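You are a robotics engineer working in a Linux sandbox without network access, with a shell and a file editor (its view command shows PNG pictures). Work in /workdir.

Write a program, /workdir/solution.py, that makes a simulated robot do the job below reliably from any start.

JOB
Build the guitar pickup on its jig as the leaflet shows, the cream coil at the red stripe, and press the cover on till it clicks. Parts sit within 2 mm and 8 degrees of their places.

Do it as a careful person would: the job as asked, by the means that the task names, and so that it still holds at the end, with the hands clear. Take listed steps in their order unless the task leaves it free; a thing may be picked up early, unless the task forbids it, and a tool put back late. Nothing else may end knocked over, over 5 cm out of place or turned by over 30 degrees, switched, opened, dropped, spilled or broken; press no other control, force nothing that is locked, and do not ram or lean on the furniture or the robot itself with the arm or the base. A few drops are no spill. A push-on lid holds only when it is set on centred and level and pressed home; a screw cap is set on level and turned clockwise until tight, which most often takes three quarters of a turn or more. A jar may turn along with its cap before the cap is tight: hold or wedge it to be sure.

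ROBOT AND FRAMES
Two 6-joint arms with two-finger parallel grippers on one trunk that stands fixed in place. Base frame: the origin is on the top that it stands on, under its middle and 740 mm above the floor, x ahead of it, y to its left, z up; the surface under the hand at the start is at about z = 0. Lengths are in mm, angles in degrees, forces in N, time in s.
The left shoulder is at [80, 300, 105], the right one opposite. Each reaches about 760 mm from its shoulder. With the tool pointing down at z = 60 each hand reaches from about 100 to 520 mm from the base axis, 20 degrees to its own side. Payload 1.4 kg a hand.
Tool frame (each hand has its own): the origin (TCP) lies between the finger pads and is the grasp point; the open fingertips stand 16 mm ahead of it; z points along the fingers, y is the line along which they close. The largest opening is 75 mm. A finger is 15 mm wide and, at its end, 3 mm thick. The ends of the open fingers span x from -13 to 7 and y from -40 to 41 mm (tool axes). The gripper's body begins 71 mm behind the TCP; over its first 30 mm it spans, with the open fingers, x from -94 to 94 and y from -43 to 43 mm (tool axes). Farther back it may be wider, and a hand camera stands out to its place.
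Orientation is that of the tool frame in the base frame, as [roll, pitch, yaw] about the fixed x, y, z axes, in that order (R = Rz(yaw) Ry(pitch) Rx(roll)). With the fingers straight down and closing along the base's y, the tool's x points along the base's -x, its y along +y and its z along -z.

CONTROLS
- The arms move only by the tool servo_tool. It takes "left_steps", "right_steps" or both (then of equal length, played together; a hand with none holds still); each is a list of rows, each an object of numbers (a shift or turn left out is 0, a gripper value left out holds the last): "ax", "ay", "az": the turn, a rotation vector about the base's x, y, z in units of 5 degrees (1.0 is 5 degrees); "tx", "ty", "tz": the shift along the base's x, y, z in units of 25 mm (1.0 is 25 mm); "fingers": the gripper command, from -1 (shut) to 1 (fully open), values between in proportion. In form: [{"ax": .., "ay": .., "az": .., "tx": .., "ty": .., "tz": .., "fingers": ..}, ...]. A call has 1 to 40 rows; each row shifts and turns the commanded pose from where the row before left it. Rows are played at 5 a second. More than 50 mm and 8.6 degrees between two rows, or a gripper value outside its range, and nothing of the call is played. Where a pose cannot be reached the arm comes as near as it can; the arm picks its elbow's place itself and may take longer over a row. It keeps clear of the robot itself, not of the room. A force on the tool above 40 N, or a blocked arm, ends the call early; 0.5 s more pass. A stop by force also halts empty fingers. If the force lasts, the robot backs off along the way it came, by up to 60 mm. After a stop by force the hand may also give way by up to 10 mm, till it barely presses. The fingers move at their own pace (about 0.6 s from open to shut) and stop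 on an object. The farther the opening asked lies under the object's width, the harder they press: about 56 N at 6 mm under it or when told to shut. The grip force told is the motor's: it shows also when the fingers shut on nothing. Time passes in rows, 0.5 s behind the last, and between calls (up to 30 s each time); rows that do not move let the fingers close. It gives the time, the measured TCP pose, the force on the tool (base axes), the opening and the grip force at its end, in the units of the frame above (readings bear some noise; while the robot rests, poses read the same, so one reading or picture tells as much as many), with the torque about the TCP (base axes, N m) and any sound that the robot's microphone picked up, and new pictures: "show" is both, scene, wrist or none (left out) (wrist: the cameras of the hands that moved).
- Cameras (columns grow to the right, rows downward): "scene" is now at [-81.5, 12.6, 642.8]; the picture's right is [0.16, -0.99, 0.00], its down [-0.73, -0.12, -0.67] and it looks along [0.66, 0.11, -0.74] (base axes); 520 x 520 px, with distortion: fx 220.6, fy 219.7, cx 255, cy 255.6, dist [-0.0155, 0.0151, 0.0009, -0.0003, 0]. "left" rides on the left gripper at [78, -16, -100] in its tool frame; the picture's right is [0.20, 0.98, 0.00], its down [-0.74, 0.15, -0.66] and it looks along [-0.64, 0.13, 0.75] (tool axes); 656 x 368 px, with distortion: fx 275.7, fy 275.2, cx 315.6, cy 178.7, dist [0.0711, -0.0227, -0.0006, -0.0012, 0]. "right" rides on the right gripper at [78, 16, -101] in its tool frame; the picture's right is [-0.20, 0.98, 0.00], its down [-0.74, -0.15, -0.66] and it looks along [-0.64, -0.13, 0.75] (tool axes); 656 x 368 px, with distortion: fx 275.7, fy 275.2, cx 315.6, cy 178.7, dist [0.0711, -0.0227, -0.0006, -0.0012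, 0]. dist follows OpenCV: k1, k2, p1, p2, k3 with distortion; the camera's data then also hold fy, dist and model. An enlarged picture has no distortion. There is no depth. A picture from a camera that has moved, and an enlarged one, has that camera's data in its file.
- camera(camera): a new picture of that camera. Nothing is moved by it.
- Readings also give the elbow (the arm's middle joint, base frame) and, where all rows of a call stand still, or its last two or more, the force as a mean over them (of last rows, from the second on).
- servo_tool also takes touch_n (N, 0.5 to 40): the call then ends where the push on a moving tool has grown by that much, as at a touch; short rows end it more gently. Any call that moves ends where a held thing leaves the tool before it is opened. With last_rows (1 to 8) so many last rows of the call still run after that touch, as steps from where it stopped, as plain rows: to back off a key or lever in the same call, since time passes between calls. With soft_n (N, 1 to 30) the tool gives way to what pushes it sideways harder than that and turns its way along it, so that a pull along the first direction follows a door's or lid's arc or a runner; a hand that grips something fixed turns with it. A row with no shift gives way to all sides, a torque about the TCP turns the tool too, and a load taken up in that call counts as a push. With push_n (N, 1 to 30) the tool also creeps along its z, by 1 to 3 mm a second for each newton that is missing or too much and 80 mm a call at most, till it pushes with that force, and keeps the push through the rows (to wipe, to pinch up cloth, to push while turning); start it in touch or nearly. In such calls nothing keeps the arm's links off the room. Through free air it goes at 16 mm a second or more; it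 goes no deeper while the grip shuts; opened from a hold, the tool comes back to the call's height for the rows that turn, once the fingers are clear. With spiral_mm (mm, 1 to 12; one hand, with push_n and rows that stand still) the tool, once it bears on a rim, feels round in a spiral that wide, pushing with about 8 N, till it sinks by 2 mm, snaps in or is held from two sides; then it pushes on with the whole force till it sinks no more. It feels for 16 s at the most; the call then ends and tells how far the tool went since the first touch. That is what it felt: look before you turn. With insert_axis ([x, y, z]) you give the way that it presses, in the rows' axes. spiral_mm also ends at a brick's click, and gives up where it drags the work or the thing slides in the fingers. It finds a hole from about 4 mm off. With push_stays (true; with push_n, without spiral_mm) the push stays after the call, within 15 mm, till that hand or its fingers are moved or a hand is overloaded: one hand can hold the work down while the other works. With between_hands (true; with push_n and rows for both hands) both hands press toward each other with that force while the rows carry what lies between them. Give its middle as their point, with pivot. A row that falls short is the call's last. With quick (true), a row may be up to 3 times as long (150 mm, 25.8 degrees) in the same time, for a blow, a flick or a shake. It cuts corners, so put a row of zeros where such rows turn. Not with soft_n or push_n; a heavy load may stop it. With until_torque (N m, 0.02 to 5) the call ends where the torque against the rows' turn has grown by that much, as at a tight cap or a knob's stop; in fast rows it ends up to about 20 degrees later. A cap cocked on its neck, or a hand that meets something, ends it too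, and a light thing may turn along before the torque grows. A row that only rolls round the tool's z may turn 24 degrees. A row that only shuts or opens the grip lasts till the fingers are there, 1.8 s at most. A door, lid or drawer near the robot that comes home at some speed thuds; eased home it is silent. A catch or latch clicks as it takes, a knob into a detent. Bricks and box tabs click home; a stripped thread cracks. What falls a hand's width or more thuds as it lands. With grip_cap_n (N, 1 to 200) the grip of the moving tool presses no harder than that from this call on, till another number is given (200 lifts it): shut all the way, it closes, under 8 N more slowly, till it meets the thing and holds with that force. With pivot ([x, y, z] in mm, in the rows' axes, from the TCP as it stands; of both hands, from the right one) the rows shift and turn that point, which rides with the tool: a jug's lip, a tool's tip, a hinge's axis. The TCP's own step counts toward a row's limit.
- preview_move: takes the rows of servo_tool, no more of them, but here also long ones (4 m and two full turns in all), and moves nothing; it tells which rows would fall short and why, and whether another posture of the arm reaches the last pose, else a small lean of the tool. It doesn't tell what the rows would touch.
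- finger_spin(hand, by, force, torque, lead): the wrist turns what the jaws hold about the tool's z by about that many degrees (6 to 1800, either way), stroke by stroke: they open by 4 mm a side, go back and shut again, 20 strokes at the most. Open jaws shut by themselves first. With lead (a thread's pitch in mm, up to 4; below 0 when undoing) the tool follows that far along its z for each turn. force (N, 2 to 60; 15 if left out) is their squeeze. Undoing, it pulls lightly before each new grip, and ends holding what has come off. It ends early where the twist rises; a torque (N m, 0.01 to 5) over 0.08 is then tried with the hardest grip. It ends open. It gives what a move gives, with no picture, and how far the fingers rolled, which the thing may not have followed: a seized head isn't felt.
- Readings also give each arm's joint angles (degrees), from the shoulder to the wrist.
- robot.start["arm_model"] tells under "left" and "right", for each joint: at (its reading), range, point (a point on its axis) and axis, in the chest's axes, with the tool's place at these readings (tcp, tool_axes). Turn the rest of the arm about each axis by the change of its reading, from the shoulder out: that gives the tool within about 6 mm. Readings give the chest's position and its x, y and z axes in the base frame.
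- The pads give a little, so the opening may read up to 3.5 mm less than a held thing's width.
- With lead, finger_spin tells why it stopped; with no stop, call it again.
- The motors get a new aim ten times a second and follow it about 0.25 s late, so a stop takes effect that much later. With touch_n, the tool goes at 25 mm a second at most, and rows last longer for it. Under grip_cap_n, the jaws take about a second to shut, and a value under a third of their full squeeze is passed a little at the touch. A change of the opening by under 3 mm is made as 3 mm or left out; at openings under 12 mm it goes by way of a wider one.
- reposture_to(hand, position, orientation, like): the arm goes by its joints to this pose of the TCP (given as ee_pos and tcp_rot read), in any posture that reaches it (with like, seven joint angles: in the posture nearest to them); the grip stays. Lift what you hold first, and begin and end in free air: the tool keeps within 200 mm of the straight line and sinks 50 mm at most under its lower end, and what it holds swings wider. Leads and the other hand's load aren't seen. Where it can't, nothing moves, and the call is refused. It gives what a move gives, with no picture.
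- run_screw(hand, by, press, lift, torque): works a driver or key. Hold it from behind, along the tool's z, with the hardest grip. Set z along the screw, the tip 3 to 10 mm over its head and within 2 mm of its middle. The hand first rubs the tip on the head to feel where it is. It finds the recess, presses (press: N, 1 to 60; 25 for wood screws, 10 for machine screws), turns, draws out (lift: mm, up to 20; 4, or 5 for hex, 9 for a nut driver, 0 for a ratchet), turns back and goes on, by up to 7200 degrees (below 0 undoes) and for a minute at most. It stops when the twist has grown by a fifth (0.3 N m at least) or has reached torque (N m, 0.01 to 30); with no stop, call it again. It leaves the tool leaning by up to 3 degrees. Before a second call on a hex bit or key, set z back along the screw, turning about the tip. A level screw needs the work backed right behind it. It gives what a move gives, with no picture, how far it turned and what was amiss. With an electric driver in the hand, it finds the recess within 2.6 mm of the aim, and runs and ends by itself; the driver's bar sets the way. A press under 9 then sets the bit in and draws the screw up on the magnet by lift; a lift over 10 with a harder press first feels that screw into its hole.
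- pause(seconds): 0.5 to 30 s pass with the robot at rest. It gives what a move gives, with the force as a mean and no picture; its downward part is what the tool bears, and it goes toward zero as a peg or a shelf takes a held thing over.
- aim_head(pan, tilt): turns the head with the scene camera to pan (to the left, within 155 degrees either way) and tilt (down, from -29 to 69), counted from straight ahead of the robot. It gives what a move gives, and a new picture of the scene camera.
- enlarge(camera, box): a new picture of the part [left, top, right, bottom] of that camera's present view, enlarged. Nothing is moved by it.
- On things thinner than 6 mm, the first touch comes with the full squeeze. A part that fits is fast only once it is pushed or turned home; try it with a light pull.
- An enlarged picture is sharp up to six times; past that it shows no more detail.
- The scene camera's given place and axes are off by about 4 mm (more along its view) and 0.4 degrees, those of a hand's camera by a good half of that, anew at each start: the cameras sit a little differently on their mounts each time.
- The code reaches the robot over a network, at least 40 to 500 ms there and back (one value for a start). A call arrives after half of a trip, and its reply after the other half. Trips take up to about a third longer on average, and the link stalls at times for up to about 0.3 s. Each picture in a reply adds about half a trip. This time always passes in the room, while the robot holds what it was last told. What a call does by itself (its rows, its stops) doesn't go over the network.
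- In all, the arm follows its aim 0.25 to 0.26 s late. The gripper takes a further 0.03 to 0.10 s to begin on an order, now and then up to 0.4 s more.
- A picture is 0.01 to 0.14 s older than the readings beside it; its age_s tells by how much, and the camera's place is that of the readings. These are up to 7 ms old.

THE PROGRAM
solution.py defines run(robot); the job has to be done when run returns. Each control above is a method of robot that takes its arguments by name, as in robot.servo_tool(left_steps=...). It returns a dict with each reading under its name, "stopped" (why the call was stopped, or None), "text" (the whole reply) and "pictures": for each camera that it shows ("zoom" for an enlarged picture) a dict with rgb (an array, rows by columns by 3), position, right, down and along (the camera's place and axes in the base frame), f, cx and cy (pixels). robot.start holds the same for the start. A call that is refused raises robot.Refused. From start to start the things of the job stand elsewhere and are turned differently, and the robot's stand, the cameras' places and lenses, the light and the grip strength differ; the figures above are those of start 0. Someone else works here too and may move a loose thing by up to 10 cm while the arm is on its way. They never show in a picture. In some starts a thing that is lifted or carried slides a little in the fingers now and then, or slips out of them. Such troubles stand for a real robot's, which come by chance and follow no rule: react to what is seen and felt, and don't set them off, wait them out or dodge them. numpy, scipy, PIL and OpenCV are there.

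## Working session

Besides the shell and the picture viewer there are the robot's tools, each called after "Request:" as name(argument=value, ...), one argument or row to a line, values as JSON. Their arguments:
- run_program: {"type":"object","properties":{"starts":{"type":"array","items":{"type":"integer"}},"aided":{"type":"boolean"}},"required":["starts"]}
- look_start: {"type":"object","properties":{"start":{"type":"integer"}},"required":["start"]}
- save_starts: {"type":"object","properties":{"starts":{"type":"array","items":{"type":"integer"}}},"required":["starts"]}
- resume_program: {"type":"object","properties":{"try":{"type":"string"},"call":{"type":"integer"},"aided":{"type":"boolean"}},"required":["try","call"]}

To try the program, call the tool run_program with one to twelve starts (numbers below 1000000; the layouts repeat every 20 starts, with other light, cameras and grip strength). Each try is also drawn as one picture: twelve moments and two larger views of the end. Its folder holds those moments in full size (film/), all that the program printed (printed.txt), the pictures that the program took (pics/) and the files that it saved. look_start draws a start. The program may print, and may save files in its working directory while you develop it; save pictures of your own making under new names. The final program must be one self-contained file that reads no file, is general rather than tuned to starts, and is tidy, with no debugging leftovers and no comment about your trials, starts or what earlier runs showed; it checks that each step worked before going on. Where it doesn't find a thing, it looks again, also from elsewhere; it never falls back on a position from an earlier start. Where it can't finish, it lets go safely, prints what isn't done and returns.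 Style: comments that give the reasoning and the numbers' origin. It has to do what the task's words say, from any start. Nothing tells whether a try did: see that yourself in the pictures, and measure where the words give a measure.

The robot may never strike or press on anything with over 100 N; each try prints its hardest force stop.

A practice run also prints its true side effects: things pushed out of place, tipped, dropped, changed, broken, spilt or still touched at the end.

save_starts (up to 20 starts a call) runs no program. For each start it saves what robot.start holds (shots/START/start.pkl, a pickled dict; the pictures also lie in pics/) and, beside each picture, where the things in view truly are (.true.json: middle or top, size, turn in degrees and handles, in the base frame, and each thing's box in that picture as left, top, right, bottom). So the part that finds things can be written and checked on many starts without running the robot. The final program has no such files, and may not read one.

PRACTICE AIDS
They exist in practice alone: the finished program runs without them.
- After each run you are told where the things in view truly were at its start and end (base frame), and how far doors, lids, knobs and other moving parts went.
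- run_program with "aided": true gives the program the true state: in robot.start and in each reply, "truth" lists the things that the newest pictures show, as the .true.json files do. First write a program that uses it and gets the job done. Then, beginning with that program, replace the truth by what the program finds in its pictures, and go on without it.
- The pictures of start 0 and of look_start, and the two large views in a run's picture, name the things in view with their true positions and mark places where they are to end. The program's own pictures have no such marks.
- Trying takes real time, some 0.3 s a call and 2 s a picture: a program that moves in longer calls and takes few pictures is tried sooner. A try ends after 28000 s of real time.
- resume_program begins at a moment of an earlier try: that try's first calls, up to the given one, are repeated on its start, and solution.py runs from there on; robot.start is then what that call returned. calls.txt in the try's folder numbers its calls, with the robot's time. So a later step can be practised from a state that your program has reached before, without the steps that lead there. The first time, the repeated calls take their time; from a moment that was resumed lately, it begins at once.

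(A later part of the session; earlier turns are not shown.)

View /tmp/a.png

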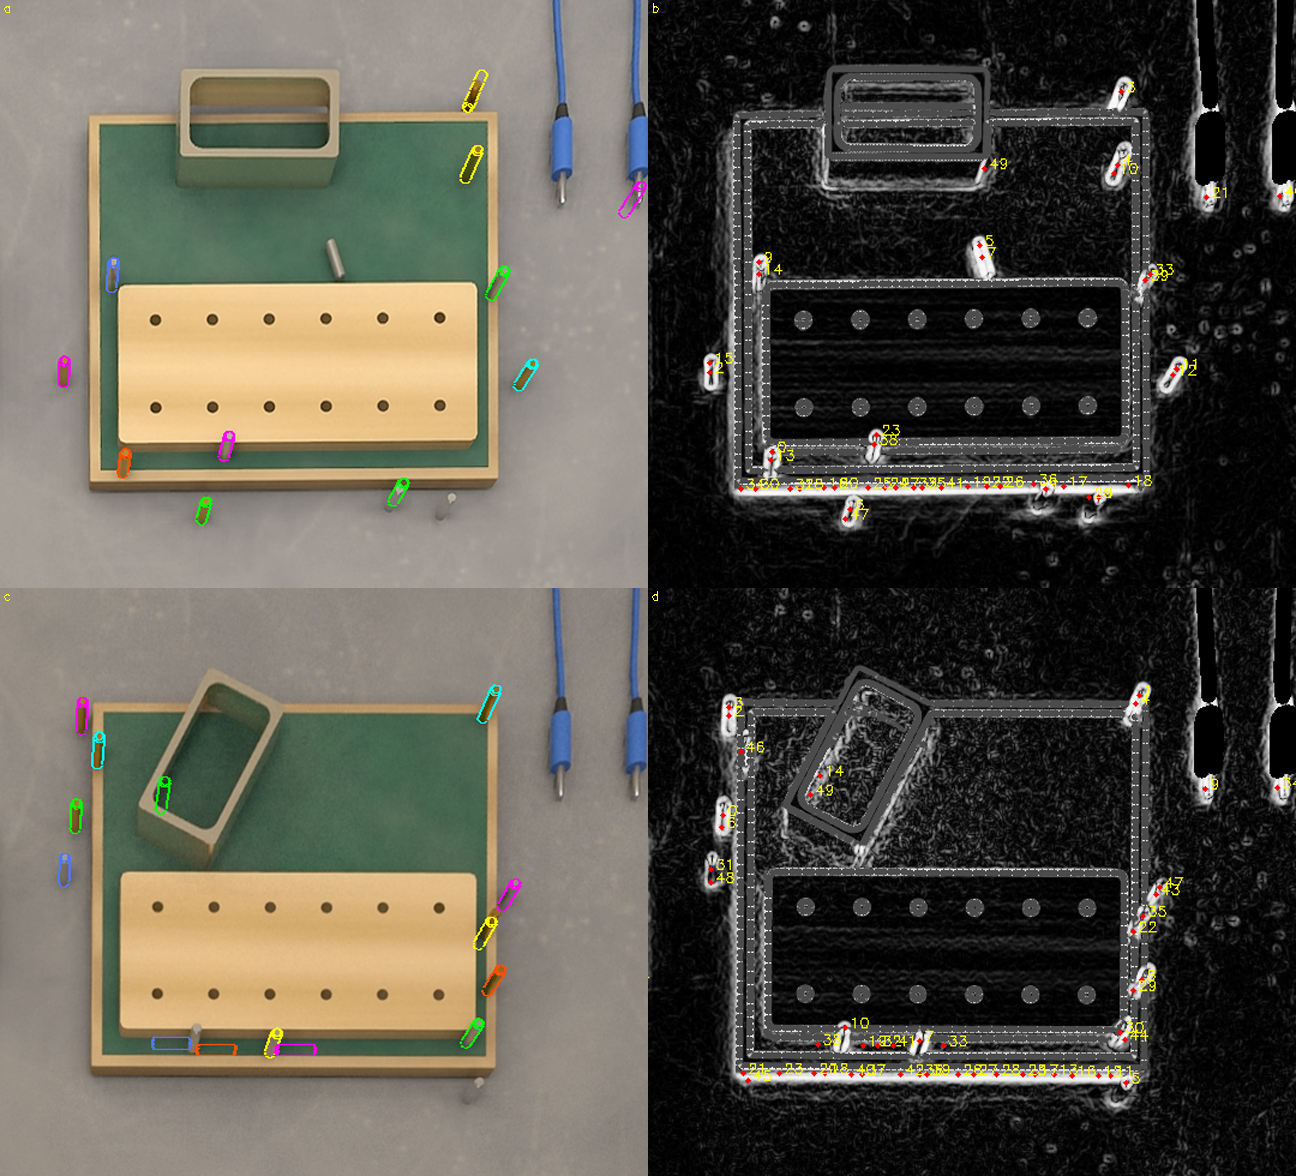

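```bash
cd /workdir; wc -l dev/src/*.py dev/*.py; ls runs | tail -30
```

```text
   219 dev/src/a_geom.py
   116 dev/src/b_parts.py
   350 dev/src/c_view.py
   202 dev/src/d_arm.py
    97 dev/src/e_things.py
   148 dev/src/f_plan.py
   260 dev/src/g_find.py
   255 dev/src/h_job.py
    17 dev/an1.py
    16 dev/an2.py
    17 dev/f1.py
    21 dev/k0.py
    73 dev/kin0.py
    64 dev/lib.py
    13 dev/m0.py
   214 dev/old_view.py
   158 dev/par.py
    12 dev/plot.py
    13 dev/show.py
    35 dev/t_find.py
  2300 total
014_start21
014_start6
015_start0
016_start0
017_start0
018_start0
019_start0
020_start0
021_start0
022_start0
023_start0
023_start1
023_start2
023_start3
023_start4
023_start5
023_start6
023_start7
023_start8
023_start9
024_start10
024_start11
024_start12
024_start13
024_start14
024_start15
024_start16
024_start17
024_start18
024_start19
```

```bash
cd /workdir; cat dev/src/a_geom.py dev/src/b_parts.py
```

```text
import itertools
from collections import defaultdict

import cv2
import numpy as np
from scipy.linalg import block_diag
from scipy.spatial.transform import Rotation

EX, EY, EZ = np.eye(3)


# ---------------------------------------------------------------- poses (4 x 4, mm and degrees)

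def turn(w):
    """Rotation matrix of a rotation vector given in degrees."""
    return cv2.Rodrigues(np.radians(np.asarray(w, float)))[0]


def turn_of(R):
    return Rotation.from_matrix(R).as_rotvec(degrees=True)


def pose(R=None, p=(0, 0, 0)):
    T = np.eye(4)
    if R is not None:
        T[:3, :3] = R
    T[:3, 3] = p
    return T


def at(x=0.0, y=0.0, z=0.0, yaw=0.0):
    return pose(turn([0, 0, yaw]), (x, y, z))


def inv(T):
    return pose(T[:3, :3].T, -T[:3, :3].T @ T[:3, 3])


def carry(T, X):
    return np.asarray(X, float) @ T[:3, :3].T + T[:3, 3]


def nudged(T, d):
    """T shifted by d[:3] and turned about its own origin by d[3:], in the parent's axes."""
    return pose(turn(d[3:]) @ T[:3, :3], T[:3, 3] + d[:3])


def offset(A, B):
    """The nudge that takes pose B to pose A."""
    return np.r_[A[:3, 3] - B[:3, 3], turn_of(A[:3, :3] @ B[:3, :3].T)]


def norm(v):
    return np.sqrt(np.square(v).sum(-1))


def cross(a, b):
    return a[..., [1, 2, 0]] * b[..., [2, 0, 1]] - a[..., [2, 0, 1]] * b[..., [1, 2, 0]]


def unit(v):
    v = np.asarray(v, float)
    return v / np.maximum(norm(v)[..., None], 1e-12)


def soft(x, none, full):
    return np.clip((x - none) / (full - none), 0, 1)


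def angle(u, v):
    return float(np.degrees(np.arccos(np.clip(unit(u) @ unit(v), -1, 1))))


def raised(T, by):
    return pose(T[:3, :3], T[:3, 3] + by * EZ)


def both(R):
    """The rotation R for the shift and the turn of a nudge at once."""
    return block_diag(R, R)


def yaw_of(T):
    return float(np.degrees(np.arctan2(T[1, 0], T[0, 0])))


# ---------------------------------------------------------------- shapes

def rect(length, width, z, r=0.0, x=0.0, y=0.0, n=5):
    """Level outline of a rectangle with corners of radius r, anticlockwise."""
    out = []
    for k, (sx, sy) in enumerate(((1, 1), (-1, 1), (-1, -1), (1, -1))):
        for a in np.radians(90 * k + (np.linspace(0, 90, n) if r else np.zeros(1))):
            out.append((x + sx * (length / 2 - r) + r * np.cos(a), y + sy * (width / 2 - r) + r * np.sin(a), z))
    return np.array(out)


def circle(r, z, x=0.0, y=0.0, n=20):
    a = np.arange(n) * 2 * np.pi / n
    return np.c_[x + r * np.cos(a), y + r * np.sin(a), np.full(n, z)]


def stadium(length, width, z, n=13):
    a = np.radians(np.linspace(-90, 90, n))
    half = np.c_[(length - width) / 2 + width / 2 * np.cos(a), width / 2 * np.sin(a), np.full(n, z)]
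    return np.r_[half, half * [-1, -1, 1]]


class Shape:
    """Convex solids (which hide things and are kept clear of) and points along visible edges.

    An edge point has its place, its direction, the normals of the two faces that meet there, a
    weight, whether the edge is smooth (it then shows only as part of the outline) and the edge's number.
    A patch is a point on a face with the colour that it has."""

    def __init__(self, step):
        self.step, self.solids, self.balls, self.radius = step, [], np.zeros((0, 4)), 0.0
        self.edges, self.corners, self.patches = np.zeros((0, 15)), np.zeros((0, 3)), np.zeros((0, 4))

    def _edge(self, a, b, n1, n2, weight, smooth):
        length = norm(b - a)
        n = max(1, int(length / self.step + 0.47))
        X = a + (np.arange(n)[:, None] + 0.5) / n * (b - a)
        rest = np.r_[unit(b - a), n1, n2, weight * min(1.0, length / self.step), smooth, len(self.edges)]
        self.edges = np.r_[self.edges, np.c_[X, np.tile(rest, (n, 1))]]

    def body(self, *rings, weight=1.0, solid=True, skip=()):
        """A convex body through level outlines, lowest first; rings in skip show no edge."""
        n = len(rings[0])
        sides = []
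        for lo, hi in zip(rings, rings[1:]):
            sides.append(unit(cross(np.roll(hi, -1, 0) - lo, hi - np.roll(lo, -1, 0))))
        faces = [np.tile(-EZ, (n, 1))] + sides + [np.tile(EZ, (n, 1))]
        for k, ring in enumerate(rings if weight else ()):
            for i in range(n):
                if k not in skip:
                    n1, n2 = faces[k][i], faces[k + 1][i]
                    self._edge(ring[i], ring[(i + 1) % n], n1, n2, weight, n1 @ n2 > 0.9)
                if k and norm(ring[i] - rings[k - 1][i]) > 1.75:
                    n1, n2 = faces[k][i - 1], faces[k][i]
                    self._edge(rings[k - 1][i], ring[i], n1, n2, weight, n1 @ n2 > 0.8)
        V = np.vstack(rings)
        self.corners = np.r_[self.corners, V]
        self.radius = float(norm(self.corners).max())
        if solid:
            A = np.vstack(sides + [-EZ, EZ])
            self.solids.append((A, (A @ V.T).max(1), V))
            self.balls = np.r_[self.balls, [[*(V.max(0) + V.min(0)) / 2, norm(np.ptp(V, axis=0)) / 2]]]
        return self

    def block(self, length, width, z0, z1, x=0.0, y=0.0, **how):
        return self.body(rect(length, width, z0, x=x, y=y), rect(length, width, z1, x=x, y=y), **how)

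    def line(self, a, b, normal, weight=1.0):
        self._edge(a, b, normal, normal, weight, False)

    def mark(self, ring, normal=EZ, weight=1.0):
        """A closed line on a face: a hole's rim or a painted patch."""
        for a, b in zip(ring, np.roll(ring, -1, 0)):
            self.line(a, b, normal, weight)
        return self

    def paint(self, ring, colour):
        """Patches of that colour along a closed line."""
        for a, b in zip(ring, np.roll(ring, -1, 0)):
            X = np.linspace(a, b, int(norm(b - a) / (1.5 * self.step)) + 1, endpoint=False)
            self.patches = np.r_[self.patches, np.c_[X + 0.1 * EZ, np.full(len(X), colour)]]
        return self

    def gap(self, X):
        """Distance of points from the solids, below 0 inside (too small off edges and corners)."""
        return np.min([(X @ A.T - b).max(1) for A, b, _ in self.solids], axis=0)

    def hides(self, eye, X, margin):
        """Which points lie behind a solid, as seen from the eye; the solids are grown by margin."""
        D = X - eye
        hidden = np.zeros(len(X), bool)
        middles = self.balls[:, :3] - eye
        grazed = norm(middles) ** 2 - (unit(D) @ middles.T) ** 2 < (self.balls[:, 3] + 2 + margin) ** 2
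        for k in np.flatnonzero(grazed.any(0)):
            A, b, near = *self.solids[k][:2], grazed[:, k] & ~hidden
            rate = D[near] @ A.T
            rate[np.abs(rate) < 1e-9] = 1e-9
            t = (b + margin - A @ eye) / rate
            hidden[near] = np.where(rate < 0, t, 0).max(1) < np.where(rate > 0, t, 1).min(1).clip(None, 1)
        return hidden


class Body:
    """Something with a pose T. It may ride on a carrier; link is then its pose on that."""

    def __init__(self, link, shape=None, carrier=None):
        self.link, self.shape, self.carrier = link, shape, carrier

    @property
    def T(self):
        return self.link if self.carrier is None else self.carrier.T @ self.link

    @T.setter
    def T(self, T):
        self.link = T if self.carrier is None else inv(self.carrier.T) @ T

    @property
    def p(self):
        return self.T[:3, 3]

    def ride(self, carrier):
        T = self.T
        self.carrier = carrier
        self.T = T

    def corners(self):
        return carry(self.T, self.shape.corners)

    def skin(self):
        """Some hundred points on the body's edges and on its solids' upper and lower faces."""
        E = self.shape.edges
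        faces = [V + (V.mean(0) - V) * [k, k, 0] for _, _, V in self.shape.solids[:2] for k in (0.5, 1)]
        return carry(self.T, np.vstack([E[::len(E) // 250 + 1, :3]] + faces))
# ---------------------------------------------------------------- the parts
# All sizes were measured by fitting these models to close pictures taken from several sides.
# x runs along a part's length and z up; the jig's red stripe is on its -y side.

SIGNS = (1, -1)
CORNERS = list(itertools.product(SIGNS, SIGNS))
GREY, WOOD, GREEN, RED = range(8, 12)   # a view's colour maps come after its eight edge maps


def jig_shape():
    s = Shape(2.0)
    s.body(rect(124, 75.4, 2), rect(124, 75.4, 13), rect(122.6, 74, 13.65), skip=(0,), weight=0.4)
    s.block(104, 51.8, 13.65, 21.7)
    s.body(rect(64.6, 29.5, 21.7), rect(64.6, 29.5, 30.7), rect(62.5, 27.4, 32))
    s.mark(rect(90, 8.3, 13.75, y=-31.75), weight=0.5)
    s.paint(rect(85, 3, 13.65, y=-31.75), RED).paint(rect(99, 47, 21.7), WOOD)
    s.paint(rect(112, 55, 13.65, y=2.5)[[0, 1, 2, 1, 0, 3]], GREY)
    for k in SIGNS:
        s.body(*(circle(r, z, 39 * k, n=12) for r, z in ((1.3, 21.7), (1.3, 26), (0.4, 28.1))))
    return s


def board_shape():
    s = Shape(3.0).block(189, 169, 0, BOARD_TOP, skip=(0,), weight=0.3).mark(rect(180, 160, BOARD_TOP))
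    s.paint(rect(174, 154, BOARD_TOP), GREEN).paint(rect(184.5, 164.5, BOARD_TOP), WOOD)
    return s.paint(rect(199, 179, 0), GREY)


def coil_board_shape():
    s = board_shape()
    for length, width, top, x, y in ((54, 20, 27.6, -40, 45), (36, 8, 20, 45, 45),
                                     (30, 8.6, 20, 45, -5), (30, 8.6, 20, 45, -50)):
        s.block(length, width, BOARD_TOP, top, x, y, skip=(0,))
    for y in (-5, -50):   # the spacers' blocks tell which way round the board lies
        s.paint(rect(26, 2, 20, x=45, y=y), WOOD).paint(rect(26, 2, BOARD_TOP, x=-45, y=y), GREEN)
    return s


def pole_board_shape():
    s = board_shape()
    s.body(rect(164, 72, BOARD_TOP, 3.3, y=-35.5), rect(164, 72, 20.1, 3.3, y=-35.5))
    s.paint(rect(158, 66, 20.1, y=-35.5), WOOD).paint(rect(170, 78, BOARD_TOP, y=-35.5), GREEN)
    for k, side in itertools.product(range(6), SIGNS):
        s.mark(circle(2.68, 20.1, 26 * (k - 2.5), -35.5 + 20 * side, 8), weight=3)
    return s


def baseplate_shape():
    """The origin is on the plate's upper face."""
    s = Shape(1.2).block(68, 36.1, -1.2, 0)
    ear = np.array([(32.8, -6), (41, -6), (42.4, -5.4), (43, -4), (43, 4), (42.4, 5.4), (41, 6), (32.8, 6)])

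    def stud(length, width, taper, x, y):
        s.body(rect(length, width, 0, x=x, y=y), rect(length - taper, width - taper, 2.1, x=x, y=y), weight=0.4)

    for k in SIGNS:
        s.block(48, 1.2, 0, 1.9, y=17.45 * k, skip=(0,), weight=0.6)
        s.block(60, 1, -4.9, -1.2, y=17.5 * k, skip=(1,), weight=0.6)
        s.block(1.2, 12, -10.8, -1.2, x=33.4 * k, skip=(1,))
        s.body(*(np.c_[k * ear, np.full(8, z)] for z in (-10.8, -9.6)))
        s.mark(circle(1.65, -9.6, 39 * k, n=12), weight=2)
        stud(2.15, 8.2, 1.3, 30.4 * k, 0)
    for a, b in CORNERS:
        s.body(*(circle(r, z, 20 * a, 9 * b, 12) for r, z in ((1.1, 0), (1.1, 8.7), (0.33, 10.75))), weight=1.5)
        stud(3.7, 5.7, 1.9, 10 * a, 9.4 * b)
        stud(2.35, 3.5, 1.3, 29.5 * a, 14.75 * b)
    return s


def bobbin_shape():
    s = Shape(1.2)
    s.body(stadium(66.7, 17.3, 4.05), stadium(66.7, 17.3, 5.52))
    s.body(stadium(66.7, 17.3, -5.52), stadium(66.7, 17.3, -4.05))
    s.body(stadium(65.5, 16.1, -4.05), stadium(65.5, 16.1, 4.05), weight=0.4)
    for side in SIGNS:
        for x in HOLES:
            s.mark(circle(2.54, 5.52 * side, x, n=14), side * EZ)
        for k in SIGNS:
            s.mark(circle(1.33, 5.52 * side, 20 * k, n=8), side * EZ)
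    return s


def cover_shape():
    """A frame: its outline gives the edges, its four walls and its rim are the solids."""
    h = 9.77
    s = Shape(1.5).body(rect(71, 39, -h, 2.1), rect(71, 39, h, 2.1), solid=False)
    s.mark(rect(63, 32, h, 6, n=7))
    foot = rect(69, 37, -h)
    for a, b in zip(foot, np.roll(foot, -1, 0)):
        s.line(a, b, cross(EZ, unit(b - a)), weight=0.5)
    for k in SIGNS:
        s.block(69, 1, -h, h, y=19 * k, weight=0).block(1, 37, -h, h, x=35 * k, weight=0)
        s.block(69, 3.5, h - 0.8, h, y=17.75 * k, weight=0).block(4, 37, h - 0.8, h, x=33.5 * k, weight=0)
    return s


def pole_shape():
    return Shape(0.7).body(*(circle(r, z) for r, z in ((1.8, -9), (2.38, -8.38), (2.38, 8.38), (1.8, 9))))


def finger_shape(side):
    """In tool axes with the grip shut: a wedge whose edge is straight on the camera's side."""
    def ring(back, thick):
        far = FINGER_EDGE - 11 - 0.92 * min(back, 36.5)
        return rect(FINGER_EDGE - far, thick - 0.4, TIP - back, x=(FINGER_EDGE + far) / 2, y=side * (thick + 0.4) / 2)
    s = Shape(1.0).body(ring(27.3, 8.15), ring(1, 3.35), ring(0, 2.6), skip=(0, 1))
    s.body(ring(36.5, 11.7), ring(27.3, 8.15), skip=(0, 1))
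    return s.body(ring(87, 28), ring(36.5, 11.7), weight=0)


BOARD_TOP = 12.0
HOLES = 10.0 * (np.arange(6) - 2.5)
TIP = 16.0            # the fingertips, along the tool's z
FINGER_EDGE = 5.5     # the fingers' straight edge, along the tool's x
FINGERS = [finger_shape(side) for side in SIGNS]
PALM = Shape(1.0).block(100, 190, -110, -66, x=-44, weight=0)   # the gripper's body, as far as it hides things
```

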